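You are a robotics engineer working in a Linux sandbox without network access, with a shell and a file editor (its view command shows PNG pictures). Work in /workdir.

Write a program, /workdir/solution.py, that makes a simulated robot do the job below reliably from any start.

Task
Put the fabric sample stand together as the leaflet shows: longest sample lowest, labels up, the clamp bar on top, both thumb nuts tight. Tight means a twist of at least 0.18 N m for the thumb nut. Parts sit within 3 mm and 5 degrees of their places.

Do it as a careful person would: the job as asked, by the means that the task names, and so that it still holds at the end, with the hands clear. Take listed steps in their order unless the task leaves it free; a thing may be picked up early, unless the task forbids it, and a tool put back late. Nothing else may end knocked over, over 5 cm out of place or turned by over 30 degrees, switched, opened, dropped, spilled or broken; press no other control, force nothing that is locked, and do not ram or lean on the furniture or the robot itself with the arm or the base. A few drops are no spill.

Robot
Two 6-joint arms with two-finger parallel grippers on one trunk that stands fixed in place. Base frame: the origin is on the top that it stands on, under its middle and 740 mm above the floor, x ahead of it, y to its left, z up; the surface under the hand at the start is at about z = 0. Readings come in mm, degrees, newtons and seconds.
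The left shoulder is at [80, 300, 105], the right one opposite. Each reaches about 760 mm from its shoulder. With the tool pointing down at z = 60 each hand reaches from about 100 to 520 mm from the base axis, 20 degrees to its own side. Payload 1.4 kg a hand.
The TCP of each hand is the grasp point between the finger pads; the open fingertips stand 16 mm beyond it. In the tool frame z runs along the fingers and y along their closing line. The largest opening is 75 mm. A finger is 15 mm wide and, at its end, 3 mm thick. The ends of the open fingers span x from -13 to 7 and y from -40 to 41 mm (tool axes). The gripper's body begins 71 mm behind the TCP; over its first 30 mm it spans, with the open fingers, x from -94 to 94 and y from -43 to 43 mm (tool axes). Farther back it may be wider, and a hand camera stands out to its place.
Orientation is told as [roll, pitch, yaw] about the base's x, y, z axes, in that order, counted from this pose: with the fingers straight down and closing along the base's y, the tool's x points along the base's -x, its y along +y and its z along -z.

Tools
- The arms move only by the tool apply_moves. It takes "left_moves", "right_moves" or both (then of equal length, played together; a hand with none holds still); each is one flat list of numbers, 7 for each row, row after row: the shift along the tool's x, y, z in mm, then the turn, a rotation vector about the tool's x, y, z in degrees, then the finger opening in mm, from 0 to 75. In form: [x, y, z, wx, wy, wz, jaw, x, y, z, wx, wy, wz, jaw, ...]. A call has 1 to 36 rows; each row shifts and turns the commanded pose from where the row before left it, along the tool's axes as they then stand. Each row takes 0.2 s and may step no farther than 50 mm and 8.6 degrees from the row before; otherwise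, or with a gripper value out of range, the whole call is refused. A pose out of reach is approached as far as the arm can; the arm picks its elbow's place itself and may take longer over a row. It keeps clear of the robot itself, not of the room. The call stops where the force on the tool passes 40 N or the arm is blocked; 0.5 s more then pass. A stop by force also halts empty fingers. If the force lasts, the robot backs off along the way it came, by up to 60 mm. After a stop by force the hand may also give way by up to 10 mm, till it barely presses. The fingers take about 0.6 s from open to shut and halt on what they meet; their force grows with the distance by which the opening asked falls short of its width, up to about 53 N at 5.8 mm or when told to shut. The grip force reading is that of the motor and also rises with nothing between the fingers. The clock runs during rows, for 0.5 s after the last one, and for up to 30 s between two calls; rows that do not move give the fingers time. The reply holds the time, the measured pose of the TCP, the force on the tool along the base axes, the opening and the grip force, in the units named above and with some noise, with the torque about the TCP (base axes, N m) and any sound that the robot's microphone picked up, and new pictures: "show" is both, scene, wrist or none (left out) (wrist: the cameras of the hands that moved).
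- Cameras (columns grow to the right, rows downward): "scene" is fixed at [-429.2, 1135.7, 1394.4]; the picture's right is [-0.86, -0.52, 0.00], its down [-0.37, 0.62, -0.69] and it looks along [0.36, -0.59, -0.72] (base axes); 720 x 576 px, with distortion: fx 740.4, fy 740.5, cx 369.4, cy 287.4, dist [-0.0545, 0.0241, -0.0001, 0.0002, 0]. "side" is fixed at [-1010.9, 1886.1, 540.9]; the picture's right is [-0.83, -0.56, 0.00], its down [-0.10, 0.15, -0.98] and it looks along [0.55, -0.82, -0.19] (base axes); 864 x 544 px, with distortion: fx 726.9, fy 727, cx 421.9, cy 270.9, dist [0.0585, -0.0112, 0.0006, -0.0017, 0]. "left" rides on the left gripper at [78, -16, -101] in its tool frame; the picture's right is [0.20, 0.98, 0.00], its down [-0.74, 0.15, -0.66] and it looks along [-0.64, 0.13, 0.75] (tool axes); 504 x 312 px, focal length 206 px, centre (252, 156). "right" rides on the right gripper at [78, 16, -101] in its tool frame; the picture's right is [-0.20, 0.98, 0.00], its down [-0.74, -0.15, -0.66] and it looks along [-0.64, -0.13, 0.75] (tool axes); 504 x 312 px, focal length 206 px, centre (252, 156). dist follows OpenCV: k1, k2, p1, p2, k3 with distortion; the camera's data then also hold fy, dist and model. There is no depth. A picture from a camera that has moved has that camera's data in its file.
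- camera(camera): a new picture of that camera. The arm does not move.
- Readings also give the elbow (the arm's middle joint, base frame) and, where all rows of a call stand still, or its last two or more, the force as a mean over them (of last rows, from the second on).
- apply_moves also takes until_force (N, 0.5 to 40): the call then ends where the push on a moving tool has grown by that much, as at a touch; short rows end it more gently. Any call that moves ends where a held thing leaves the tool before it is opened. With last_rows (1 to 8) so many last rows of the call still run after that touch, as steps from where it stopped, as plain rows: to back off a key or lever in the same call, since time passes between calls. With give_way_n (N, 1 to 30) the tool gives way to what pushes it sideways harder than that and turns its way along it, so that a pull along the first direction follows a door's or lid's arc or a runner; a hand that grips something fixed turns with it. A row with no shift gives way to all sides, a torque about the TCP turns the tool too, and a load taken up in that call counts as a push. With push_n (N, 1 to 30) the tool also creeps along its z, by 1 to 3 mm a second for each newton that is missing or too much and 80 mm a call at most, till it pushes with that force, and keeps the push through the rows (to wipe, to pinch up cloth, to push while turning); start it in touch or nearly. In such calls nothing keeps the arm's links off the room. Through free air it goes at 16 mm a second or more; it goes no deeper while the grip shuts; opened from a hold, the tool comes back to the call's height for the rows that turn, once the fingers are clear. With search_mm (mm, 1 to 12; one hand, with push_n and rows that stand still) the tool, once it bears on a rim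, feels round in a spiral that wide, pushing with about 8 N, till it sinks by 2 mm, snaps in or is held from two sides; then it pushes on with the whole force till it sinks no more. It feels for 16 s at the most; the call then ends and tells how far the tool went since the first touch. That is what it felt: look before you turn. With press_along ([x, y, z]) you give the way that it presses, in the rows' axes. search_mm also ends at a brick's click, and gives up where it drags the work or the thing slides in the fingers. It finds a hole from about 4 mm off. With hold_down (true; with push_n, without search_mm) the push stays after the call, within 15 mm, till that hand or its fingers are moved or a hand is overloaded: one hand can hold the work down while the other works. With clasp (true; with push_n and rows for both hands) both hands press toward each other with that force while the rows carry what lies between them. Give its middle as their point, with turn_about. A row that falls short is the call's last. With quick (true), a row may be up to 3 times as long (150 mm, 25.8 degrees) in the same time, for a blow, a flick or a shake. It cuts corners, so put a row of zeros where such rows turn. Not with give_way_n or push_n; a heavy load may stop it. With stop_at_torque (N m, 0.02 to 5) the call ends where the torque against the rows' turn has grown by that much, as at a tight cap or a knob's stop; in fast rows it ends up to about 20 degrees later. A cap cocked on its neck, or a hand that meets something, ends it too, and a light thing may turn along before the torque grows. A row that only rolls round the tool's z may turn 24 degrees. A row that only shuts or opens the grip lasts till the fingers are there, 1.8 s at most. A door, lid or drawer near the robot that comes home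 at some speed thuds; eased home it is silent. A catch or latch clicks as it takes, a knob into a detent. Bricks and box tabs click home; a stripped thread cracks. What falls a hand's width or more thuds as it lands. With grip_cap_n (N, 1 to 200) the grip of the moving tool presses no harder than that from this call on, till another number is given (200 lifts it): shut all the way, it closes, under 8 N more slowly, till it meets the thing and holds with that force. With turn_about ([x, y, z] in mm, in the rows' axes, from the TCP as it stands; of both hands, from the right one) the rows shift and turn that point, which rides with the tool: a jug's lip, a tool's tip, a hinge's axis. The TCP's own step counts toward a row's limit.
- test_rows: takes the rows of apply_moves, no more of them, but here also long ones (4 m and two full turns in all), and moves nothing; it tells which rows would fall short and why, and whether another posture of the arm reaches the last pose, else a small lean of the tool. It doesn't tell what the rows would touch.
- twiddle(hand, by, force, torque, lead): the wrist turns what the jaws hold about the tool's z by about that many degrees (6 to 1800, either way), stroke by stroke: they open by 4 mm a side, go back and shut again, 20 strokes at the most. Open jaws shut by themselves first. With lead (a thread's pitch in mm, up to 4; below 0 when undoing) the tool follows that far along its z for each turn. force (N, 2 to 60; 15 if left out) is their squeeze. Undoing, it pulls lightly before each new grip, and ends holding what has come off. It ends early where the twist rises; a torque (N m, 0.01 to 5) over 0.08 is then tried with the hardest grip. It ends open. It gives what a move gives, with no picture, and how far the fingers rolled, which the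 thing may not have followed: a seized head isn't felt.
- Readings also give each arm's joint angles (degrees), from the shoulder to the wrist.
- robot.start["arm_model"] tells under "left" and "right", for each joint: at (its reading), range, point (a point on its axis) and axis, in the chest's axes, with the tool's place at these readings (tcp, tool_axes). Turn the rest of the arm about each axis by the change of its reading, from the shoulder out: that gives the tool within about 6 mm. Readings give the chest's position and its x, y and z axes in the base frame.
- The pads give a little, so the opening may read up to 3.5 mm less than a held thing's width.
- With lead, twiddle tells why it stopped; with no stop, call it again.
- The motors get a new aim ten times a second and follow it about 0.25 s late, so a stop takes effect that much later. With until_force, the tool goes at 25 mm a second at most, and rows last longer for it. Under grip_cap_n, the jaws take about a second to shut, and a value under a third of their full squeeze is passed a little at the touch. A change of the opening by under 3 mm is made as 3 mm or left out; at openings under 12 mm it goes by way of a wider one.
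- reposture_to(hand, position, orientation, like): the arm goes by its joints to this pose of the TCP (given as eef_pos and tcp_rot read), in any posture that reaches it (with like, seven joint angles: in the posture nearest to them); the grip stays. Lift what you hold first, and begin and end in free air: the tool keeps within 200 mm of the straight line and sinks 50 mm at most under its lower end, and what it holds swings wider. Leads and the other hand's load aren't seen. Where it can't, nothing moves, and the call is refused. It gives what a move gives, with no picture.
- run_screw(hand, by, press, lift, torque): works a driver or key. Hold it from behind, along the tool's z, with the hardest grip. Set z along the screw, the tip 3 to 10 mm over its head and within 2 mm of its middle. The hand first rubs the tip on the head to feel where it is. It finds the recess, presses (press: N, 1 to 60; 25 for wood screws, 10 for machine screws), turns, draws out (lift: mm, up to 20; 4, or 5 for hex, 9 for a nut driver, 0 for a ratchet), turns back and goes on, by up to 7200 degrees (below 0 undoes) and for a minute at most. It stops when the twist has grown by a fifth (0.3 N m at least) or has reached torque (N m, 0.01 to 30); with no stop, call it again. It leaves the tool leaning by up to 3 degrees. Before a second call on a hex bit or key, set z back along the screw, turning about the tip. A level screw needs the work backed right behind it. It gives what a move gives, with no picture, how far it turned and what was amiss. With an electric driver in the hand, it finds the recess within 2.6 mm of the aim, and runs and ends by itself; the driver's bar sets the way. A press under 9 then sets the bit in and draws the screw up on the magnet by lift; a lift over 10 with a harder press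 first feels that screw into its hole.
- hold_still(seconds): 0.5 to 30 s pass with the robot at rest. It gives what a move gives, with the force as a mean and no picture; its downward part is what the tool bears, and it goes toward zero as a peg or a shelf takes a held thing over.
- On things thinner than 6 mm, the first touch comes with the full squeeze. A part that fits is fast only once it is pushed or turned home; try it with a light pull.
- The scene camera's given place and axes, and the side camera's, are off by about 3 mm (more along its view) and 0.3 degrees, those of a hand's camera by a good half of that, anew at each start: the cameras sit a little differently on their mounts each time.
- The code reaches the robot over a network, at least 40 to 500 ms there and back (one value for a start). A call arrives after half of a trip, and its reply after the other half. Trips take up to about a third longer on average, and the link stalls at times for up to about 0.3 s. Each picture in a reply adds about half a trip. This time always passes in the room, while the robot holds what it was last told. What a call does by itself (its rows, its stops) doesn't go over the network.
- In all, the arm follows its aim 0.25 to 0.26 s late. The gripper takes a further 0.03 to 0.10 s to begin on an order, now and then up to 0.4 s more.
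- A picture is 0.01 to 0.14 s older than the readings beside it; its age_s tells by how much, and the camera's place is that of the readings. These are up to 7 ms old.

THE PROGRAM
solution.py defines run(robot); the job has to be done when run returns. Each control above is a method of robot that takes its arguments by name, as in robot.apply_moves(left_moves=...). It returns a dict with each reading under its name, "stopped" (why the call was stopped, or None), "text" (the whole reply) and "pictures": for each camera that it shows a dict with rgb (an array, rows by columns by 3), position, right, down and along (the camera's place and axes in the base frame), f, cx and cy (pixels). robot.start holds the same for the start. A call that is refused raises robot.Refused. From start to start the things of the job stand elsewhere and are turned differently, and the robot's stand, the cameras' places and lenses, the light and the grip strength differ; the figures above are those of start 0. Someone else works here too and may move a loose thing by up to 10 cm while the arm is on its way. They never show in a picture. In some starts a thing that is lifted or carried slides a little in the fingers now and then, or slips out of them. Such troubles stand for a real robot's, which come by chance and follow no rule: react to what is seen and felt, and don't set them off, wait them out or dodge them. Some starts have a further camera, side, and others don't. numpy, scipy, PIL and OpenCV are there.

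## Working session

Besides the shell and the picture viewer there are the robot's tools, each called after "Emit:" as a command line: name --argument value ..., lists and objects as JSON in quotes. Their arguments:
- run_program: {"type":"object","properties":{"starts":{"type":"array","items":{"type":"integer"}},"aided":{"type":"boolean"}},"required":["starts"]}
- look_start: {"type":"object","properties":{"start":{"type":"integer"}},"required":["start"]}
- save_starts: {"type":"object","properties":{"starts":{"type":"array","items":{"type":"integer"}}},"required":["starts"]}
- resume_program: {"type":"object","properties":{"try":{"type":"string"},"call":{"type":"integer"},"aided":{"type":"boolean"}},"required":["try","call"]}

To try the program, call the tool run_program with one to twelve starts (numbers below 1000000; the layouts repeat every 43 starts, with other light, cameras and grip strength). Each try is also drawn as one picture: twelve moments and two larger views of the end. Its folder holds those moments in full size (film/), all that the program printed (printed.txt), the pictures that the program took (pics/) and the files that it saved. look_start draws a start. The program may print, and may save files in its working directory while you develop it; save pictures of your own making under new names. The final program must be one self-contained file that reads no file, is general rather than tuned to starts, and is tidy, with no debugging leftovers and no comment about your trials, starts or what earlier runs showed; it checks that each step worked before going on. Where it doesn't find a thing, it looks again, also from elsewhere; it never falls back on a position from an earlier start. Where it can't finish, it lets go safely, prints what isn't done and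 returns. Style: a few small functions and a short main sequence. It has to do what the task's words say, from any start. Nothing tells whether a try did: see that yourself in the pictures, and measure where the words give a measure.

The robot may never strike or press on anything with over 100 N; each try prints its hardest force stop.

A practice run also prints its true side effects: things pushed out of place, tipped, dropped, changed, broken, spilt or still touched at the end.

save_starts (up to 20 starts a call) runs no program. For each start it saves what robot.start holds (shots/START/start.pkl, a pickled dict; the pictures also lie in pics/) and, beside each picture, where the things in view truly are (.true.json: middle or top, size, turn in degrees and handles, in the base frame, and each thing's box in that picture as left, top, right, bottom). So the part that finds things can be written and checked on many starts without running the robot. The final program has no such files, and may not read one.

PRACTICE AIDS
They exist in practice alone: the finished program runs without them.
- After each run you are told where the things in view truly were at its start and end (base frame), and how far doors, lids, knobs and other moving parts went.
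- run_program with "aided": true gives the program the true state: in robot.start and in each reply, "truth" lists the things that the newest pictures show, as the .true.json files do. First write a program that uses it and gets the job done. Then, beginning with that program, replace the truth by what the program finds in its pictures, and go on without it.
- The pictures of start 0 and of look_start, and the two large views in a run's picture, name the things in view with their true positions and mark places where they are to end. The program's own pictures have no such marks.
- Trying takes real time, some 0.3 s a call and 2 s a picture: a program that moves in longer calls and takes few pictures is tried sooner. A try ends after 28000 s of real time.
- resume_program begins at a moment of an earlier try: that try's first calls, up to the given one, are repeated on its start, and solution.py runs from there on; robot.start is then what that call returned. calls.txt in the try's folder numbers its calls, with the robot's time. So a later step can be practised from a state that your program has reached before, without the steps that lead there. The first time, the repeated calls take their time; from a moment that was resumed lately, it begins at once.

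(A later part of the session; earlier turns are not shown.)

```bash
cd /workdir && cat src/e_plan.py
```

```text
# ---------------------------------------------------------------- room to move

ROOM, CRUISE = 30.0, 140.0
TABLE = (pose((0, 0, -100)), np.array([2000.0, 2000.0, 100.0]), 0.0)
LEAFLET_TILT, LEAFLET_SIZE = 29.0, (420.0, 303.0)
FINGER_BALLS = np.array([[-9, 1.5, 14, 2], [4, 1.5, 14, 2], [-10, 4, 2, 5], [2, 4, 2, 5], [-14, 8, -18, 9],
                         [0, 8, -18, 9], [-22, 14, -45, 15], [-2, 14, -45, 15], [-48, 16, -55, 14],
                         [-78, 18, -64, 13]], float)
BODY_BALLS = np.array([[x, y, -86, 15] for x in (-78, -45, -12) for y in (-48, -16, 16, 48)]
                      + [[78, y, -101, 20] for y in (-16, 16)]
                      + [[35, 0, -105, 15], [-44, 0, -130, 38], [-44, 0, -175, 42]], float)
TABLE_SIZE, WALL_BEHIND, WALL_RIGHT = (860.0, 1200.0), 415.0, 595.0
WHOLE_HAND = np.array([[0, 0, -25, 52], [-44, 0, -100, 70], [65, 0, -101, 36], [-44, 0, -175, 45]], float)
POLE_BALLS = np.array([[0, 0, 0, 64], [0, 0, 35, 60], [0, 0, 85, 42], [-160, 0, 600, 40], [-165, 0, 680, 45]]
                      + [[-0.37 * rise, 0, 110 + rise, 30] for rise in range(0, 460, 40)]
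                      + [[-100, y, 660, 55] for y in (-45, 0, 45)], float)


def placed(frames, balls):
    """Balls (x, y, z, radius) carried by frames."""
    middles = apply(frames, balls[:, :3])
    return np.concatenate([middles, np.broadcast_to(balls[:, 3:], middles.shape[:-1] + (1,))], -1)


def part_balls(part):
    rim = part.outline(step=14)[0]
    points = np.r_[rim * (1 - part.size[2] / np.array(part.size)), rim[:len(rim) // 2] * [1, 0, 0]]
    return np.c_[points + UP * part.size[2] / 2, np.full(len(points), part.size[2] / 2)]


def hand_balls(jaw):
    finger = FINGER_BALLS + [0, jaw / 2, 0, 0]
    return np.r_[finger, finger * [1, -1, 1, 1], BODY_BALLS]


def link_balls(side, joints):
    """Balls over the upper arm, the forearm and the wrist's motor."""
    points = arm_points(side, joints)
    shares = np.array([[0.35, 0.65, 0, 0], [0, 1, 0, 0], [0, 0.7, 0.3, 0], [0, 0.35, 0.65, 0], [0, 0, 1, 0]])
    forearm = points[..., 2, :] - points[..., 1, :]
    motor = points[..., 3, :] + 60 * forearm / norm(forearm, axis=-1, keepdims=True)
    middles = np.concatenate([shares @ points, motor[..., None, :]], -2)
    radii = np.broadcast_to([[45.0], [65], [65], [50], [42], [45]], middles.shape[:-1] + (1,))
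    return np.concatenate([middles, radii], -1)


def arm_balls(side, joints, carried):
    return np.concatenate([placed(forward(side, joints), carried), link_balls(side, joints)], -2)


def whole_arm(side, joints):
    shoulder, elbow = arm_points(side, joints)[:2]
    return np.r_[np.linspace([*shoulder, 56], [*elbow, 38], 7), arm_balls(side, joints, WHOLE_HAND)]


def box(size, frame):
    """An obstacle: the frame of its middle, its half sizes, and a radius that rounds it."""
    return frame @ pose(UP * size[2] / 2), np.array(size) / 2, 0.0


def balls_as_obstacles(balls):
    return [(pose(ball[:3]), np.zeros(3), ball[3]) for ball in balls]


def board(leaflet):
    """The size and frame of the leaflet's board, from the frame of its lower edge."""
    return (4, *LEAFLET_SIZE), leaflet @ pose(turn=rot((0, LEAFLET_TILT, 0)))


def fixtures(world):
    """The robot's own base and, once they are known, the walls and the leaflet."""
    things = balls_as_obstacles(POLE_BALLS + [0, 0, 0, 9])
    things += [box((92, 230, 62), pose((*base, 0))) for base in BASES.values()]
    if world.bench is not None:
        things += [box((200, 4000, 2000), world.bench @ pose((WALL_BEHIND + 100, 0, -100))),
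                   box((4000, 200, 2000), world.bench @ pose((0, -WALL_RIGHT - 100, -100)))]
        things += [box((7, 7, z), world.frame(world.foot) @ pose((x, y, 0))) for x, y, z in POSTS]
    if world.leaflet is not None:
        things += [box(*board(world.leaflet)), box((190, LEAFLET_SIZE[0], 4), world.leaflet @ pose((93, 0, 0)))]
    return things


def obstacles(world, side=None, but=(), postures=None):
    """What the arm on this side has to keep clear of, with the other arm parked or as postures has it."""
    things = fixtures(world)
    if side:
        own_shoulder = [[*BASES[side], 100, 80], [*BASES[side], 170, 45]]
        things += balls_as_obstacles(np.r_[own_shoulder, whole_arm(OTHER[side], (postures or world.parked)[OTHER[side]])])
    return things + [box(part.size, world.frame(part)) for part in world.on("table", "stand") if part not in but]


def clearance(balls, things):
    """The least gap between each set of balls and the obstacles, up to ROOM."""
    middles, gap = balls[..., :3].reshape(-1, 3), np.full(balls[..., 0].size, np.inf)
    for frame, half, radius in things:
        reach = np.abs(frame[:3, :3]) @ half + radius + balls[..., 3].max() + ROOM
        near = np.flatnonzero(np.abs(middles[:, 0] - frame[0, 3]) < reach[0])
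        near = near[(np.abs(middles[near, 1:] - frame[1:3, 3]) < reach[1:]).all(1)]
        beyond = np.abs((middles[near] - frame[:3, 3]) @ frame[:3, :3]) - half
        gap[near] = np.minimum(gap[near], norm(np.maximum(beyond, 0), axis=1) + np.minimum(beyond.max(1), 0) - radius)
    return np.minimum((gap.reshape(balls.shape[:-1]) - balls[..., 3]).min(-1), ROOM)


def parking(world, side):
    """Joints that hold an idle arm folded and swung as far outward as the walls allow."""
    options = FOLDED + np.sign(BASES[side][1]) * np.outer(range(50, -1, -10), SWING)
    return options[clearance(placed(forward(side, options), WHOLE_HAND), fixtures(world)).argmax()]


def strain(joints):
    """A cost that grows toward the ends of the joints' ranges and with a straight elbow."""
    margin = np.minimum(joints - JOINT_LOW, JOINT_HIGH - joints)
    cost = (np.maximum(0, 1 - margin / [15, 15, 40, 10, 15, 15])**2).sum(-1) + (joints[..., 5] / 200)**2
    return np.where(margin.min(-1) < 0, np.inf, cost)


def rate(side, tools, jaw=None, things=(), rise=20.0):
    """The cost of coming down to these tool poses; endless where one is out of reach or blocked."""
    joints = inverse(side, tools)
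    cost = strain(joints) + strain(inverse(side, raised(tools, rise))) / 2
    within = np.isfinite(cost)
    if things and within.any():
        gap = clearance(arm_balls(side, joints[within], hand_balls(jaw)), things)
        cost[within] += np.where(gap < 1, np.inf, 3 * np.maximum(0, 1 - gap / 12)**2)
    return cost


def lifted(side, joints, height):
    """Joints with the tool that much higher: straight up as far as is easy, the rest by the shoulder."""
    tool = forward(side, joints)
    rises = np.linspace(0, height, 9)
    straight = inverse(side, np.array([raised(tool, rise) for rise in rises]))
    best = np.argmin(strain(straight) - rises / 60)
    lever = norm(tool[:2, 3] - BASES[side]) - SHOULDER_OUT
    return (straight[best] if best else joints) - SHOULDER * np.degrees((height - rises[best]) / lever)


def route(world, side, start, goal, carried):
    """Joint values that lead from start to goal with the most room, or None."""
    things = obstacles(world, side, postures=world.postures) + [TABLE]
    leave, arrive = (lifted(side, joints, max(0, CRUISE - forward(side, joints)[2, 3])) for joints in (start, goal))
    paths = [[start, goal], [start, leave, arrive, goal]]
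    for reach, (height, lean) in product((200, 290, 380), ((160, 12), (230, 30))):
        hub = inverse(side, tool_pose((*(BASES[side] + [reach, 0]), height), 0, lean))
        first, second = (np.r_[end[0], hub[1:5], end[5]] for end in (start, goal))
        paths += [[start, leave, (first + second) / 2, arrive, goal], [start, leave, first, second, arrive, goal],
                  [start, leave, first, np.r_[first[:5], 0], np.r_[second[:5], 0], second, arrive, goal]]
    costs = []
    for path in paths:
        joints = np.concatenate([np.linspace(here, there, int(norm((there - here) * LEVERS) / 20) + 2)
                                 for here, there in zip(path, path[1:])])
        gap = clearance(arm_balls(side, joints, carried), things)
        blocked = gap.min() < min(3, gap[0] - 2, gap[-1] - 2)
        costs.append(np.inf if blocked else len(joints) + 20 * ((1 - gap / ROOM)**2).sum())
        if gap.min() >= min(gap[0], gap[-1]) - 1 and (gap < ROOM).sum() < 8:
            return path[1:]
    return paths[np.argmin(costs)][1:] if np.isfinite(min(costs)) else None


# ---------------------------------------------------------------- grasps and plans

LEANS = (-16, -8, 0, 8, 15, 20, 24, 28, 33, 38)


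@dataclass
class Plan:
    """Which arm takes a part how, and whether it mounts it, lays it down or drags it at the target."""
    cost: float
    action: str
    side: str
    grasp: np.ndarray
    target: np.ndarray


def opening(part):
    return part.size[1] + 18


def grasps(part):
    """Tool poses in the part's frame, with their costs for carrying it and for mounting it."""
    if part.kind == "nut":
        yaws, leans = np.array(list(product(range(0, 360, 15), LEANS))).T
        tools = [tool_pose(unit(yaw) * lean / 20, yaw, lean) for yaw, lean in zip(yaws, leans)]
        return np.array(tools) @ TIP, 0 * leans, ((leans - 12) / 25)**2
    reach = part.size[0] / 2 - 12
    alongs = np.linspace(-reach, reach, int(reach / 6) + 1)
    yaws, alongs, leans = np.array(list(product((0, 180), alongs, LEANS))).T
    tools = [tool_pose((along, 0, 0), yaw, lean) for yaw, along, lean in zip(yaws, alongs, leans)]
    past_hole = alongs * np.cos(np.radians(yaws)) - part.holes[0, 0]
    mounting = (past_hole / 45)**2 + ((leans - 18) / 20)**2
    return np.array(tools) @ TIP, (alongs / 70)**2 + (leans / 60)**2, mounting


def seats(world, part):
    """The frames that are right for the part on the stand, in the foot's frame."""
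    mounted = world.on("stand")
    if part.kind == "nut":
        post = POSTS[-1 - sum(other.kind == "nut" for other in mounted)]
        return np.array([planar(*post[:2], yaw, post[2] - NUT_LEAD_IN) for yaw in range(0, 360, 15)])
    height = world.foot.size[2] + 0.6 + sum(other.size[2] for other in mounted)
    along = POSTS[1, 0] - part.holes[1, 0]
    return np.array([planar(along, 0, yaw, height) for yaw in ((0, 180) if part.kind == "bar" else (0,))])


def mounting_costs(world, part, side, tools):
    """For each grasp the cost of mounting the part with it, and the seat that suits it best."""
    frames = seats(world, part)
    things = obstacles(world, side, but=[part, world.foot] + world.on("stand"))
    seated = world.frame(world.foot) @ frames[:, None] @ tools
    over_posts = raised(seated, POSTS[0, 2] + 15 - frames[0, 2, 3])
    cost = 2 * rate(side, over_posts, rise=8)
    if part.kind != "nut":
        cost += rate(side, seated, opening(part), things, rise=0) / 2
    return cost.min(0), frames[cost.argmin(0)]


def free_spots(world, part):
    """Frames on the table where the part would lie clear of everything."""
    yaws = range(0, 360, 20) if part.kind != "nut" else (0,)
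    spots = np.array([planar(*spot) for spot in product(range(140, 520, 25), range(-475, 500, 25), yaws)])
    corners = apply(spots, np.array(list(product((-0.5, 0.5), (-0.5, 0.5), (0,)))) * part.size)
    on_table = (np.abs(apply(inv(world.bench), corners)[..., :2]) < np.array(TABLE_SIZE) / 2 - 50).all((1, 2))
    spots, things = spots[on_table & (corners[..., 0].min(-1) > 60)], obstacles(world, but=[part])
    if world.foot.where == "lost":
        things.append(box(np.add(world.foot.size, [150, 150, 0]), world.frame(world.foot)))
    spots = spots[clearance(placed(spots, np.array([[0, 0, 4, part.size[1] / 2]])), things) > 10]
    return spots[clearance(placed(spots, part_balls(part)), things) > 14]


def transfers(world, part, tools, pick, mount):
    """Plans that lay the part on a free spot from which it can be mounted."""
    spots, things = free_spots(world, part), {side: obstacles(world, side, but=[part]) for side in BASES}

    def cheapest(costs, check_room):
        best = {side: np.argsort(costs[side])[:14] for side in BASES}
        totals = np.hstack([costs[side][best[side]] + rate(side, spots[:, None] @ tools[best[side]], opening(part),
                                                           things[side] if check_room else ()) for side in BASES])
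        choices = [(side, tools[index]) for side in BASES for index in best[side]]
        return totals.min(1), [choices[k] for k in totals.argmin(1)]

    if len(spots):
        spots = spots[np.argsort(cheapest(pick, False)[0] + np.minimum(cheapest(mount, False)[0], 20))[:250]]
        (laying, choices), taking = cheapest(pick, True), cheapest(mount, True)[0]
        for spot, cost, choice in zip(spots, 2.5 + laying + np.minimum(taking, 20), choices):
            yield Plan(cost, "lay", *choice, spot)


def drags(world, part):
    """Plans that press the shut fingers on the part and draw it toward an arm."""
    frame, balls = world.frame(part), part_balls(part)
    points = part.outline(step=30)[0] * (1 - np.array([24, 24, 0]) / part.size) if part.kind != "nut" else np.zeros((1, 3))
    for side, point, veer in product(BASES, apply(frame, points + UP * part.size[2]), (0, -20, 20)):
        things, outward = obstacles(world, side, but=[part]), point - [*BASES[side], point[2]]
        tools = np.array([tool_pose(point, heading(outward), lean) @ planar(0, 0, roll) @ TIP
                          for lean, roll in product((15, 25, 35, 42, 48, 54), (0, -90, 90))])
        cost = rate(side, tools, 0, things + [TABLE], rise=0) + np.arange(len(tools)) / 30 + abs(veer) / 40
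        least_gap = min(8, clearance(placed(frame, balls), things) - 1)
        for way in np.arange(30, norm(outward) - 380, 30):
            shift = pose(-way * unit(heading(outward) + veer))
            if not np.isfinite(cost.min()) or clearance(placed(shift @ frame, balls), things) < least_gap:
                break
            total = cost + rate(side, shift @ tools, 0, things + [TABLE])
            yield Plan(9 + total.min() + (norm(outward) - way - 380) / 40, "drag", side,
                       inv(frame) @ tools[total.argmin()], shift @ frame)


def reluctance(part, tools):
    """A cost for tool poses like those that have been tried on the part in vain."""
    return sum(2 * np.exp(-(norm(tools[:, :3, 3] - tried[:3, 3], axis=1) / 25)**2
                          - (norm(tools[:, :3, :3] - tried[:3, :3], axis=(1, 2)) / 0.6)**2) for tried in part.tried)


def plan_for(world, part):
    """The best plan that mounts the part or brings it nearer to that, or None."""
    tools, carrying, mounting = grasps(part)
    picks, plans, pick, mount = world.frame(part) @ tools, [], {}, {}
    for side in BASES:
        pick[side] = carrying + reluctance(part, picks) + rate(side, picks, opening(part), obstacles(world, side, [part]))
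        cost, seat = mounting_costs(world, part, side, tools)
        total, mount[side] = pick[side] + cost + mounting, carrying + cost + mounting
        plans.append(Plan(total.min(), "mount", side, tools[total.argmin()], seat[total.argmin()]))
    if min(plan.cost for plan in plans) > 3.5:
        plans += transfers(world, part, tools, pick, mount)
    if min(plan.cost for plan in plans) > 9:
        plans += drags(world, part)
    best = min(plans, key=lambda plan: plan.cost)
    return best if np.isfinite(best.cost) else None
```

```bash
cd /workdir && cat src/f_arm.py src/g_find.py
```

```text
# ---------------------------------------------------------------- the arms

DEAD_BAND = np.array([0.25, 0.9, 0.65, 0.8, 0.75, 0.75])


class Trouble(Exception):
    """A step didn't work."""


class Arm:
    """One arm, driven in joint space with a lead that makes up for the friction in its joints."""

    def __init__(self, robot, world, side):
        self.robot, self.world, self.side = robot, world, side
        self.reply = robot.start
        self.restart()
        self.way, self.slack, self.trim = np.zeros((3, 6))
        self.jaw = 75.0
        self.part = self.hold = None

    def sensed(self, name):
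        return self.reply[f"{self.side}_{name}"]

    @property
    def readings(self):
        return inverse(self.side, read_pose(self.reply, self.side))

    @property
    def joints(self):
        """Where the links truly stand."""
        return self.readings + self.world.joint_error(self.side, self.readings, self.slack)

    @property
    def tool(self):
        return self.world.stand(self.side) @ forward(self.side, self.joints)

    @property
    def load(self):
        """The frame of the part in the hand."""
        return self.tool @ self.hold

    def solve(self, poses):
        return inverse(self.side, inv(self.world.stand(self.side)) @ poses)

    def steps(self, start, end, step):
        """Joint values that lead from start to end in rows that the robot accepts."""
        for count in range(1, 200):
            joints = np.linspace(start, end, count + 1)
            poses = forward(self.side, joints)
            changes = inv(poses[:-1]) @ poses[1:]
            if norm(changes[:, :3, 3], axis=1).max() <= step and norm(rotvec(changes[:, :3, :3]), axis=1).max() <= 8.4:
                break
        return joints[1:]

    def row_to(self, aim):
        """The row that takes the command to these joints, rounded as the robot rounds it."""
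        change = inv(self.command) @ forward(self.side, aim)
        shift, turn = change[:3, 3].round(1), rotvec(change[:3, :3]).round(2)
        self.aim, self.command = aim, self.command @ pose(shift, rot(turn))
        return [*shift.tolist(), *turn.tolist(), float(self.jaw)]

    def restart(self):
        self.aim, self.command = self.readings, read_pose(self.reply, self.side)

    def send(self, aims, step):
        """Send the command through these joint values; return the stretch on which it fell short, if any."""
        aims = [self.aim, *np.clip(aims, -JOINT_ENDS, JOINT_ENDS)]
        joints = np.concatenate([self.steps(start, end, step) for start, end in zip(aims, aims[1:])])
        for stretch in np.array_split(joints, -(-len(joints) // 36)):
            start, rows = self.aim, [number for aim in stretch for number in self.row_to(aim)]
            self.reply = self.robot.apply_moves(**{self.side + "_moves": rows})
            self.world.postures[self.side] = self.readings
            if self.reply["stopped"] or "out of reach" in self.reply["text"]:
                self.restart()
                return [start, *stretch]
        return None

    def play(self, aims, step=45.0, rest=1):
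        """Go through these joint values, and back again if they lead out of reach."""
        short = self.send([*aims, *[aims[-1]] * rest], step)
        if short:
            if not self.reply["stopped"]:
                self.send(short[-2::-1], step)
            raise Trouble(f"the {self.side} arm was stopped")

    def sync(self):
        """Make sure of the commanded pose; the hand has to be in free air."""
        self.restart()
        self.reply = self.robot.reposture_to(hand=self.side, position=self.sensed("eef_pos"),
                                             orientation=self.sensed("tcp_rot"))

    def move(self, path, **options):
        """Bring the links through these angles."""
        aims, passed = [], [self.readings]
        for before, after in zip([self.joints, *path], path):
            self.way = np.where(abs(after - before) * LEVERS > 0.3, np.sign(after - before), self.way)
            passed.append(after - self.world.joint_error(self.side, after, self.way))
            aims.append(passed[-1] + self.way * DEAD_BAND + self.trim)
        self.play(aims, **options)
        self.track(passed[:-1])

    def track(self, passed):
        """Follow the play in the gears along the readings passed."""
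        for change in np.diff([*passed, self.readings], axis=0):
            self.slack = np.clip(self.slack + change / BACKLASH.max(), -1, 1)

    def travel(self, goal):
        """Go to these joint values by a free route."""
        carried = hand_balls(self.jaw if self.part is None else self.part.size[1])
        if self.part:
            carried = np.r_[carried, placed(self.hold, part_balls(self.part))]
        path = route(self.world, self.side, self.joints, goal, carried)
        if path is None:
            raise Trouble(f"the {self.side} arm has no free way")
        self.trim[:] = 0
        self.move(path, rest=3)

    def above(self, target, height):
        return lifted(self.side, self.solve(target), height)

    def rise(self, height):
        self.move([lifted(self.side, self.joints, height * share) for share in (0.3, 0.6, 1)], step=15)

    def line(self, target, spacing=25.0, **options):
        """Move the tool straight to the target."""
        start = self.tool
        twist = twist_between(start, target)
        count = int(max(norm(twist[:3]) / spacing, norm(twist[3:]) / 8)) + 1
        self.move(self.solve(np.array([nudged(start, twist * (k + 1) / count) for k in range(count)])), **options)

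    def hover(self, target, rise=10.0):
        """Come to the target from above, each joint always from the same side, and learn from what is missed."""
        goal, above = self.solve(target), self.above(target, rise)
        way = np.where(abs(goal - above) * LEVERS > 4, np.sign(goal - above), 1)
        back = above - way * np.maximum(0, 4 / LEVERS - way * (goal - above))
        self.move([above, back, back, (back + goal) / 2, goal])
        self.trim += (0.5 - 0.2 * SHOULDER) * np.clip(goal - self.joints, -1.5, 1.5)

    def dip(self, depth):
        """Lower the tool by the shoulder alone, which leaves its place over the stand as it is."""
        start = self.readings
        lever = norm(self.tool[:2, 3] - BASES[self.side]) - SHOULDER_OUT
        self.play([start + self.trim + SHOULDER * (np.degrees(depth / lever) + DEAD_BAND)], step=5)
        self.track([start])

    def grip(self, jaw):
        self.jaw = jaw
        self.play([self.aim], rest=2)

    def grips(self, part):
        return abs(self.sensed("width") - part.size[1] + 1.2) < 2.5

    def look(self):
        picture = self.robot.camera(camera=self.side)["pictures"][self.side]
        return self.world.view(self.side, picture, self.sensed("width"), self.slack)
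# ---------------------------------------------------------------- finding things

CELL = 3.0
CELLS = np.stack(np.meshgrid(np.arange(-150, 1000, CELL), np.arange(-850, 850, CELL), [0], indexing="ij"), -1)[:, :, 0]
CUBE = np.array(list(product((-1, 1), repeat=3)))


def hide_robot(world, view):
    """Mask the arms, the pole and the leaflet."""
    view.cover_balls(POLE_BALLS)
    for side, base in BASES.items():
        view.cover(CUBE * [40, 104, 4] + [*base, 4])
        if side != view.name:
            view.cover_balls(np.r_[[[*base, 40, 50]], whole_arm(side, world.postures[side])])
    if world.leaflet is not None:
        frame, half, _ = box(*board(world.leaflet))
        view.cover(apply(frame, CUBE * half))


def top_view(world, view, height):
    """The view seen from above, in parts of the table's colour, and where that is known."""
    points = CELLS + UP * height
    rays = view.camera[:3, 3] - points
    known = view.shows(points) & (rays[..., 2] > 0.3 * norm(rays, axis=-1))
    if world.bench is not None:
        known &= (np.abs(apply(inv(world.bench), points)[..., :2]) < np.array(TABLE_SIZE) / 2 - 10).all(-1)
    else:
        known &= (points[..., 0] > 100) & (norm(points[..., :2] - [250, 0], axis=-1) < 450)
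    colours = view.sample(view.project(points)[0])**(1 / GAMMA)
    return colours / table_colour(colours, known), known


def table_colour(colours, known):
    """The colour that the bare table has around each cell."""
    small, known = colours[::4, ::4], known[::4, ::4]
    if known.sum() < 30:
        return 1.0
    bright = small[known].sum(1) > np.percentile(small[known].sum(1), 30)
    table = np.median(small[known][bright], axis=0)
    for tolerance in (0.12, 0.06, 0.04):
        bare = known * np.exp(-(norm(tint(small**GAMMA) - tint(table**GAMMA), axis=-1) / tolerance)**4)
        weight = cv2.GaussianBlur(bare, (0, 0), 7)[..., None]
        table = (cv2.GaussianBlur(small * bare[..., None], (0, 0), 7) + 0.01 * table) / (weight + 0.01)
    return cv2.resize(table, colours.shape[1::-1]) + 1e-3


def likeness(part, colours):
    """From 1 for the part's own colour down to 0."""
    own = tint(np.array(part.colour)**GAMMA)
    scale = 0.05 + (0.35 if part.kind == "nut" else 0.16) * norm(own)
    return 1 / (1 + (norm((tint(colours**GAMMA) - own) * [0.7, 1, 1], axis=-1) / scale)**4)


def candidates(world, view, part, blockers):
    """Frames where the view has a patch of the part's colour and shape, the best first."""
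    base = part.base * (part.where == "stand")
    colours, known = top_view(world, view, 8.5 if part.kind == "nut" else base + part.size[2])
    like = (likeness(part, cv2.GaussianBlur(colours, (0, 0), 0.8)) - 0.5) * known
    cells = 2 * np.argwhere(cv2.blur(like, (5, 5))[::2, ::2] > (0.0 if part.kind != "nut" else 0.01))
    cells = cells[cv2.blur(like, (31, 31))[tuple(cells.T)] != 0]
    for size, frame in blockers:
        cells = cells[(np.abs(apply(inv(frame), CELLS[tuple(cells.T)])[:, :2]) > np.array(size[:2]) / 2 + 5).any(1)]
    rim, normals = part.outline(step=16)
    yaws = heading(world.frame(part)[:3, 0]) + (np.arange(-88, 90, 4) if part.kind != "nut" else np.zeros(1))
    scores = np.zeros((len(yaws), len(cells)), np.float32)
    for score, yaw in zip(scores, yaws):
        for sign, points in ((1, rim - 6 * normals), (-1, rim + 7 * normals)):
            steps = np.int32((apply(planar(0, 0, yaw), points)[:, :2] / CELL).round()) @ [like.shape[1], 1]
            score += sign * like.take(cells @ [like.shape[1], 1] + steps[:, None], mode="wrap").mean(0)
    best, places = scores.max(0), CELLS[tuple(cells.T)]
    for _ in range(4):
        if len(best) and best.max() > {"foot": 0.4, "nut": 0.6}.get(part.kind, 0.27):
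            index = best.argmax()
            yield planar(*places[index, :2], yaws[scores[:, index].argmax()], base)
            best[norm(places - places[index], axis=1) < 30] = 0


def find(world, view, part, blockers):
    """The frame at which the view shows the part, or None."""
    for frame in candidates(world, view, part, blockers):
        frame = fit_frame(view, part, frame, frame, FIND_ERROR, (6, 4, 3), blockers, holes=False)
        if part.kind != "nut":
            turns = (0, 180) if part.kind == "sample" and part.where != "stand" else (0,)
            frames = frame @ np.array([planar(along, 0, turn) for along, turn in product(np.arange(-60, 61, 1.5), turns)])
            scores = agreement(view, part, frames, blockers).reshape(-1, len(turns))
            frame = frames[cv2.blur(scores, (1, 3)).argmax()]
        frame = fit_frame(view, part, frame, frame, FIND_ERROR, (4, 3, 2, 2), blockers)
        count, share = support(view, part, frame, blockers)
        if share > 0.5 and count > 0.5 * len(part.outline()[0]):
            needed = 0.5 if part.kind == "foot" or part.faint else 1.4 if part.where == "stand" else 1.6
            if part.kind == "nut" or agreement(view, part, frame[None], blockers) > needed:
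                return frame
    return None


def locate(world, view, part, confirmed):
    """Search the view for the part, or for the foot by the top of its stack; return whether it is now on the map."""
    if part.where == "stand":
        return False
    mark, stand = world.top if part is world.foot else part, [world.foot] + world.on("stand")
    rivals = (world.on("table") if part.kind == "nut" else confirmed) + world.on("stand")
    frame = find(world, view, mark, [(other.size, world.frame(other)) for other in rivals
                                     if other not in (stand if part is world.foot else [part])])
    if frame is None:
        return False
    before = world.state.copy(), world.covariance.copy(), part.where, part.base
    world.sight(view, part, frame @ inv(world.frame(mark)) @ world.frame(part))
    if world.confirm(view, [mark]):
        return True
    world.state, world.covariance, part.where, part.base = before
    world.aim_view(view)
    return False


def observe(world, view):
    """Bring the map up to date with the view; return the parts that it shows."""
    hide_robot(world, view)
    confirmed = []
    for part in world.in_view(view):
        if part.kind != "nut" and world.doubt(view, part) > 5 and locate(world, view, part, confirmed):
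            confirmed.append(part)
    sure = [part for part in world.in_view(view)
            if part not in confirmed and world.doubt(view, part) < (4 if part.kind == "nut" else 12)]
    confirmed += world.confirm(view, sure)
    for part in world.in_view(view) + world.on("lost"):
        if part not in confirmed and locate(world, view, part, confirmed):
            confirmed.append(part)
    return confirmed


def leaflet_scores(views, frames):
    """For frames of the leaflet's lower edge: how clearly the views show a bright board there."""
    width, height = LEAFLET_SIZE
    rim, normals = Part("board", "board", (width, height, 0), None).outline(step=30)
    upright = pose(turn=rot((0, LEAFLET_TILT, 0)) @ [[0, 0, 1], [1, 0, 0], [0, 1, 0]]) @ pose((0, height / 2, 0))
    points, scores = apply(frames @ upright, np.r_[rim - 5 * normals, rim + 5 * normals]), 0
    for view in views:
        inside, outside = np.split(view.sample(view.project(points)[0]).sum(-1) + 0.01, 2, axis=1)
        seen = np.logical_and(*np.split(view.shows(points), 2, axis=1))
        scores += (np.clip(np.log(inside / outside) / 0.3, -0.5, 1) * seen).sum(1)
    return scores


def find_leaflet(world, views):
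    """The frame of the lower edge of the leaflet, which stands behind the foot, or None."""
    best = world.bench @ pose((210, 0, 0))
    for steps, counts in (((8, 8, 3), (5, 16, 5)), ((2, 2, 0.7), (4, 4, 4))):
        grid = product(*(step * np.arange(-count, count + 1) for step, count in zip(steps, counts)))
        frames = best @ np.array([planar(*entry) for entry in grid])
        scores = leaflet_scores(views, frames)
        best = frames[scores.argmax()]
    return best if scores.max() > 45 else None
```

```bash
cd /workdir && cat src/h_skills.py src/i_job.py
```

```text
# ---------------------------------------------------------------- skills

STROKE, TIGHT = 45.0, 0.35


def fingertips(tool):
    """The level frame between the fingertips, with y along their closing line."""
    return pose(apply(tool, [FINGERTIP * UP])[0], rot((0, 0, heading(tool[:3, 1]) - 90)))


def borne_out(view, part, frame, slack):
    """Whether the view has a part in the hand at frame: its holes, or a nut's rims, within slack."""
    if part.kind == "nut":
        return (np.abs(match_edges(view, part, frame, [], 3)[2]) < slack + 0.5).sum() > 8
    misses = [min(norm(np.diff(pair, axis=0)), norm(np.diff(view.project(pair)[0], axis=0)))
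              for pair in match_holes(view, part, frame, [])]
    share = support(view, part, frame, [])[1]
    return np.mean(misses) < slack and share > 0.45 if misses else share > 0.8


def held_frame(view, part, expected, spread):
    """Where the view has the part that should be in the hand about there, or None."""
    tips = fingertips(view.tool)
    for scale, radii in ((1, (4, 3, 2, 2)), (3, (16, 12, 8, 5, 3, 2, 2))):
        frame = fit_frame(view, part, expected, tips, scale * spread, radii)
        if borne_out(view, part, frame, 1.5):
            return frame
    return None


def see(arm):
    """Look from the hand, check what it holds, and return the parts that show on the table."""
    view, part = arm.look(), arm.part
    if part:
        frame = view.tool @ arm.hold
        if not borne_out(view, part, frame, 0.7):
            frame = held_frame(view, part, frame, SLIP_ERROR)
        if frame is None:
            raise Trouble(f"the {part.name} doesn't show in the hand as it should")
        arm.hold = inv(view.tool) @ frame
        rim, normals = part.outline()
        view.cover(apply(frame, np.r_[rim + normals, rim + normals + UP * part.size[2]]))
    return observe(arm.world, view)


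def approach(arm, part, grasp):
    """Bring the hand over its place on the part, by sight, and return that place."""
    world = arm.world
    for height in (90, 32):
        expected = world.frame(part) @ grasp
        arm.travel(arm.above(expected, height))
        seen = part in see(arm)
        if part.where != "table" or norm(twist_between(expected, world.frame(part) @ grasp)) > 15:
            raise Trouble(f"the {part.name} has been moved")
    if not seen:
        part.where = "lost"
        raise Trouble(f"the {part.name} isn't where it was")
    target = world.frame(part) @ grasp
    for _ in range(3):
        arm.hover(raised(target, part.size[2] + 7))
        if norm(twist_between(target, arm.tool)[:2]) < 2.5:
            break
    return target


def take(arm, part, grasp):
    """Grip the part with the fingertips on the table, and lift it."""
    arm.jaw = opening(part)
    part.tried += (arm.world.frame(part) @ grasp,)
    target = approach(arm, part, grasp)
    arm.line(raised(target, 2 if part.kind == "nut" else -3), spacing=5)
    if arm.tool[2, 3] > target[2, 3] + part.size[2] * 0.4 + 3.3:
        raise Trouble(f"the fingers didn't get down beside the {part.name}")
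    arm.grip(0)
    view = arm.look()
    tips, lying = fingertips(view.tool), arm.world.frame(part)
    aside = tips[:3, 1] * (tips[:3, 1] @ (target - view.tool)[:3, 3])
    frame = held_frame(view, part, pose(-aside) @ lying, GRIP_ERROR)
    if frame is None or not arm.grips(part):
        raise Trouble(f"the fingers didn't close on the {part.name} as they should")
    arm.part, arm.hold, part.where, part.tried = part, inv(view.tool) @ frame, "hand", ()
    arm.rise(40)


def let_go(arm, frame, where, spread):
    arm.grip(opening(arm.part) + 2)
    arm.world.place(arm.part, frame, where, spread)
    arm.part = None


def lay(arm, spot):
    """Put the part in the hand down on the table."""
    arm.travel(arm.above(spot @ inv(arm.hold), 40))
    with suppress(Trouble):
        see(arm)
    arm.line(raised(spot, 12) @ inv(arm.hold))
    arm.line(raised(spot, -6) @ inv(arm.hold), spacing=5)
    let_go(arm, arm.load, "table", 4.0)
    arm.rise(40)


def drag(arm, part, grasp, spot):
    """Press the shut fingers on the part and draw it toward the spot."""
    arm.jaw = 0.0
    start = approach(arm, part, grasp)
    end = spot @ inv(arm.world.frame(part)) @ start
    arm.move([arm.above(start, 0) + SHOULDER * 1.0], step=5)
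    arm.move(arm.solve(np.array([nudged(start, twist_between(start, end) * share) for share in np.linspace(0, 1, 9)]))
             + SHOULDER * 1.0, step=10)
    arm.world.place(part, arm.tool @ inv(grasp), spread=25.0)
    arm.rise(40)


def line_up(arm, seat):
    """Measure the stand and the part in the hand from beside the posts; return the part's frame on their tops."""
    world = arm.world
    on_top, choice = raised(seat, POSTS[0, 2] - seat[2, 3]), np.arange(6) // 2 / 4
    for _ in range(4):
        foot = world.frame(world.foot)
        stations = np.array([foot @ pose((-back, aside, 16)) @ on_top @ inv(arm.hold)
                             for back, aside in product((0, 25, 50), (-105, 105))])
        best = np.argmin(choice + rate(arm.side, stations, 0, obstacles(world, arm.side), rise=0))
        arm.travel(arm.solve(stations[best]))
        if not any(part is world.foot or part.where == "stand" for part in see(arm)):
            choice[best % 2::2] += 1
            choice[best] += 5
        elif norm(twist_between(foot, world.frame(world.foot))) < 10:
            return world.frame(world.foot) @ on_top
    world.foot.where = "lost"
    raise Trouble("the foot isn't where it was")


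def offset(arm, top):
    """How far the holes of the part in the hand are from the tops of the posts."""
    anchor = np.zeros((1, 3)) if arm.part.kind == "nut" else arm.part.holes * [1, 1, 0]
    return (apply(arm.load, anchor) - apply(top, anchor)).mean(0)


def tap(arm, top, aim):
    """Let the part down on the posts at this offset; return where it met them and how low it got."""
    for _ in range(4):
        arm.hover(pose((*aim, 10)) @ top @ inv(arm.hold))
        over = offset(arm, top)
        if norm(over[:2] - aim) < 1.3 and abs(twist_between(top, arm.load)[5]) < 0.7:
            break
    arm.dip(over[2] + 11)
    return np.r_[over[:2], offset(arm, top)[2]]


def thread(arm, top, doubt, taps):
    """Tap the part where its holes most likely lie over the posts till it sinks; return its frame at their tops."""
    steps = np.arange(-7, 7.1, 0.25)
    grid = np.stack(np.meshgrid(steps, steps), -1)
    chance = np.exp(-0.5 * (grid**2).sum(-1) / doubt**2)
    rim = tap(arm, top, 6 * arm.tool[:2, 1])[2]
    for _ in range(taps):
        best = np.unravel_index(cv2.GaussianBlur(chance, (0, 0), 2).argmax(), chance.shape)
        *spot, height = tap(arm, top, grid[best])
        if height < rim - 3.5:
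            return pose((*offset(arm, top)[:2], rim)) @ top
        chance *= 1 - 0.85 * np.exp(-(norm(grid - spot, axis=-1) / 0.9)**4)
        rim += (height - rim) / 4
    return None


def lower(arm, top, depth):
    """Let the part down the posts; where it catches below their threads, lift it a little and try beside."""
    for trial in range(12):
        aside = 0.65 * np.sqrt(trial) * unit(137 * trial)
        beside = nudged(top, np.r_[aside, 0, 0, (trial + 1) % 3 * 0.5 - 0.5]) @ inv(arm.hold)
        if trial:
            arm.line(raised(beside, -5))
        arm.line(raised(beside, -23), spacing=6)
        if offset(arm, top)[2] < -16:
            arm.line(raised(beside, -depth - 3), spacing=6)
            break
    if offset(arm, top)[2] > 5.5 - depth:
        raise Trouble(f"the {arm.part.name} sticks on the posts")


def mount(arm, seat):
    """Thread the part in the hand onto the posts and let it down to its seat."""
    world, part, depth = arm.world, arm.part, POSTS[0, 2] - seat[2, 3]
    for doubt, taps in ((1.3, 10), (2.2, 20), (3.5, 30)):
        top = line_up(arm, seat)
        arm.line(raised(top, 20) @ inv(arm.hold))
        top = thread(arm, top, doubt, taps)
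        if top is not None:
            break
        arm.rise(25)
    else:
        raise Trouble(f"the {part.name} didn't go onto the posts")
    if part.kind != "nut":
        lower(arm, top, depth)
    let_go(arm, world.frame(world.foot) @ seat, "stand", 1.0)
    arm.line(raised(arm.tool, depth + 15))


def stroke_path(arm, centre):
    """Joints that turn the hand clockwise about a nut, with the lean that is easiest."""
    ahead, options = heading(centre[:2] - BASES[arm.side]), []
    for lean in (12, 16, 20, 24, 28, 32):
        tools = [planar(*centre[:2], ahead + angle, centre[2]) @ tool_pose((lean / 12, 0, 0), 0, lean) @ TIP
                 for angle in np.linspace(STROKE, -STROKE, 13)]
        options.append(arm.solve(np.array(tools)))
    return min(options, key=lambda joints: strain(joints).max() + norm(joints[0, 4]) / 40)


def tighten(arm, nut):
    """Turn the nut down stroke by stroke till it resists; its twist is read four times in each stroke."""
    arm.jaw = 44.0
    arm.travel(lifted(arm.side, stroke_path(arm, arm.world.frame(nut)[:3, 3])[0], 35))
    see(arm)
    for stroke in range(45):
        centre = arm.world.frame(nut)[:3, 3] + 5 * UP
        path = stroke_path(arm, centre)
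        arm.move(path[::-1] if stroke else path[:1])
        arm.grip(0)
        if not arm.grips(nut):
            nut.where = "lost"
            raise Trouble(f"the {nut.name} isn't on its post")
        for quarter in np.split(stroke_path(arm, centre - 3 * UP)[1:], 4):
            arm.move(quarter, rest=0)
            nut.tight = arm.sensed("moment")[2] > TIGHT
            if nut.tight:
                arm.grip(44)
                return arm.rise(30)
        arm.grip(44)
        nut.base = max(nut.base - 0.25, POSTS[0, 2] - 12)
    raise Trouble(f"the {nut.name} doesn't get tight")


def recover(arm):
    """Get the hand into free air, and lay down what it still holds."""
    world, part = arm.world, arm.part
    if part and arm.sensed("width") < part.size[1] - 8:
        world.place(part, arm.load, "lost")
        arm.part = part = None
    if part is None and arm.jaw == 0:
        arm.grip(min(arm.sensed("width") + 18, 75))
    arm.rise(np.clip(CRUISE - arm.tool[2, 3], 5, 40 if part is None else 100))
    arm.sync()
    if part:
        spots = free_spots(world, part)
        cost = rate(arm.side, spots @ inv(arm.hold), opening(part), obstacles(world, arm.side))
        lay(arm, spots[np.argmin(cost + norm(spots[:, :2, 3] - arm.load[:2, 3], axis=1) / 300)])
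# ---------------------------------------------------------------- the job

NEAR_LOOKOUTS = [(25, 200, 15), (0, 190, 10), (55, 230, 12)]
FAR_LOOKOUTS = [(90, 190, 10), (-25, 200, 15), (-60, 190, 10), (-5, 300, 15), (35, 320, 20), (75, 300, 15),
                (-40, 320, 20), (0, 400, 28)]


class Job:
    """The two arms at work on one stand."""

    def __init__(self, robot):
        self.robot, self.world = robot, World(robot.start)
        self.arms = {side: Arm(robot, self.world, side) for side in BASES}
        self.arm = None

    def use(self, side):
        if self.arm is not self.arms[side]:
            self.arm = self.arms[side]
            self.arm.sync()
        return self.arm

    def park(self, side):
        if norm(self.arms[side].joints - self.world.parked[side]) > 8:
            self.use(side).travel(self.world.parked[side])

    def call(self, side):
        """The arm on this side, with the other one out of its way."""
        self.park(OTHER[side])
        return self.use(side)

    def overview(self):
        view = self.world.view("scene", self.robot.camera(camera="scene")["pictures"]["scene"])
        observe(self.world, view)
        return view

    def look_from(self, side, joints):
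        arm = self.call(side)
        arm.jaw = 75.0
        arm.travel(joints)
        view = arm.look()
        observe(self.world, view)
        return [view, self.overview()]

    def survey(self):
        """Find the foot, and by it the walls and the leaflet, without reaching out."""
        world, views = self.world, [self.overview()]
        for side in BASES:
            self.park(side)
        views.append(self.overview())
        for entry in NEAR_LOOKOUTS:
            for side in BASES:
                views += self.look_from(side, lookout(side, *entry))
            if world.foot.where == "table":
                world.bench = world.frame(world.foot)
                world.leaflet = find_leaflet(world, views)
                if world.leaflet is not None:
                    break
        else:
            raise Trouble("the foot or the leaflet is nowhere to be seen")
        for part, view in product(world.on("table"), views):
            if crosses_box(view.camera[:3, 3], world.frame(part)[None, :3, 3], *board(world.leaflet)):
                part.where = "lost"
        world.parked = {side: parking(world, side) for side in BASES}
        self.overview()

    def search(self, parts):
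        """Look from one place after another, near where they were last seen first, till these parts are found."""
        world = self.world
        places = [(side, lookout(side, *entry)) for entry in NEAR_LOOKOUTS + FAR_LOOKOUTS for side in BASES]
        places = [(side, joints) for side, joints in places
                  if clearance(arm_balls(side, joints, hand_balls(75)), obstacles(world, side)) > 15]
        while places and (lost := [part for part in parts if part.where == "lost"]):
            misses = [norm(forward(*place)[:2, 3] - world.frame(lost[0])[:2, 3]) for place in places]
            self.attempt(self.look_from, *places.pop(np.argmin(misses)))

    def attempt(self, step, *arguments):
        """Try a step; if it goes wrong, get the hand free and empty. Return what the step returns, or None."""
        try:
            return step(*arguments)
        except (Trouble, self.robot.Refused) as trouble:
            print(trouble)
        for _ in range(3):
            with suppress(Trouble, self.robot.Refused):
                return recover(self.arm)
        raise Trouble(f"the {self.arm.side} arm can't get free")

    def advance(self, part):
        """Mount the part, or bring it to where it can be mounted from."""
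        plan = plan_for(self.world, part)
        if plan is None:
            part.where = "lost"
            raise Trouble(f"neither arm can get at the {part.name}")
        arm = self.call(plan.side)
        if plan.action == "drag":
            return drag(arm, part, plan.grasp, plan.target)
        take(arm, part, plan.grasp)
        (mount if plan.action == "mount" else lay)(arm, plan.target)

    def fasten(self, nut):
        centre = self.world.frame(nut)[:3, 3]
        side = min(BASES, key=lambda side: strain(stroke_path(self.arms[side], centre)).max() + (side != self.arm.side))
        tighten(self.call(side), nut)

    def assemble(self, part):
        """Go on till the part is on the stand, and a nut tight."""
        foot = self.world.foot
        for _ in range(10):
            self.search([foot, part])
            if "lost" not in (foot.where, part.where):
                self.attempt(self.fasten if part.where == "stand" else self.advance, part)
            if part.done:
                return
        raise Trouble(f"the {part.name} can't be fitted")


def lookout(side, swing, reach, lean):
    """Joints that hold the hand's camera over the table; swing counts toward the other arm."""
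    yaw = swing if side == "right" else -swing
    return inverse(side, tool_pose([*BASES[side], 190] + reach * unit(yaw), yaw, lean))


def run(robot):
    job = Job(robot)
    parts = job.world.parts[1:]
    try:
        job.survey()
        job.search(parts)
        for part in parts:
            job.assemble(part)
        print("The stand is put together and both thumb nuts are tight.")
    except (Trouble, robot.Refused) as trouble:
        print(f"Not finished: {trouble}. Still to be fitted:", ", ".join(part.name for part in parts if not part.done))
    with suppress(Trouble):
        job.attempt(job.park, job.arm.side)
```

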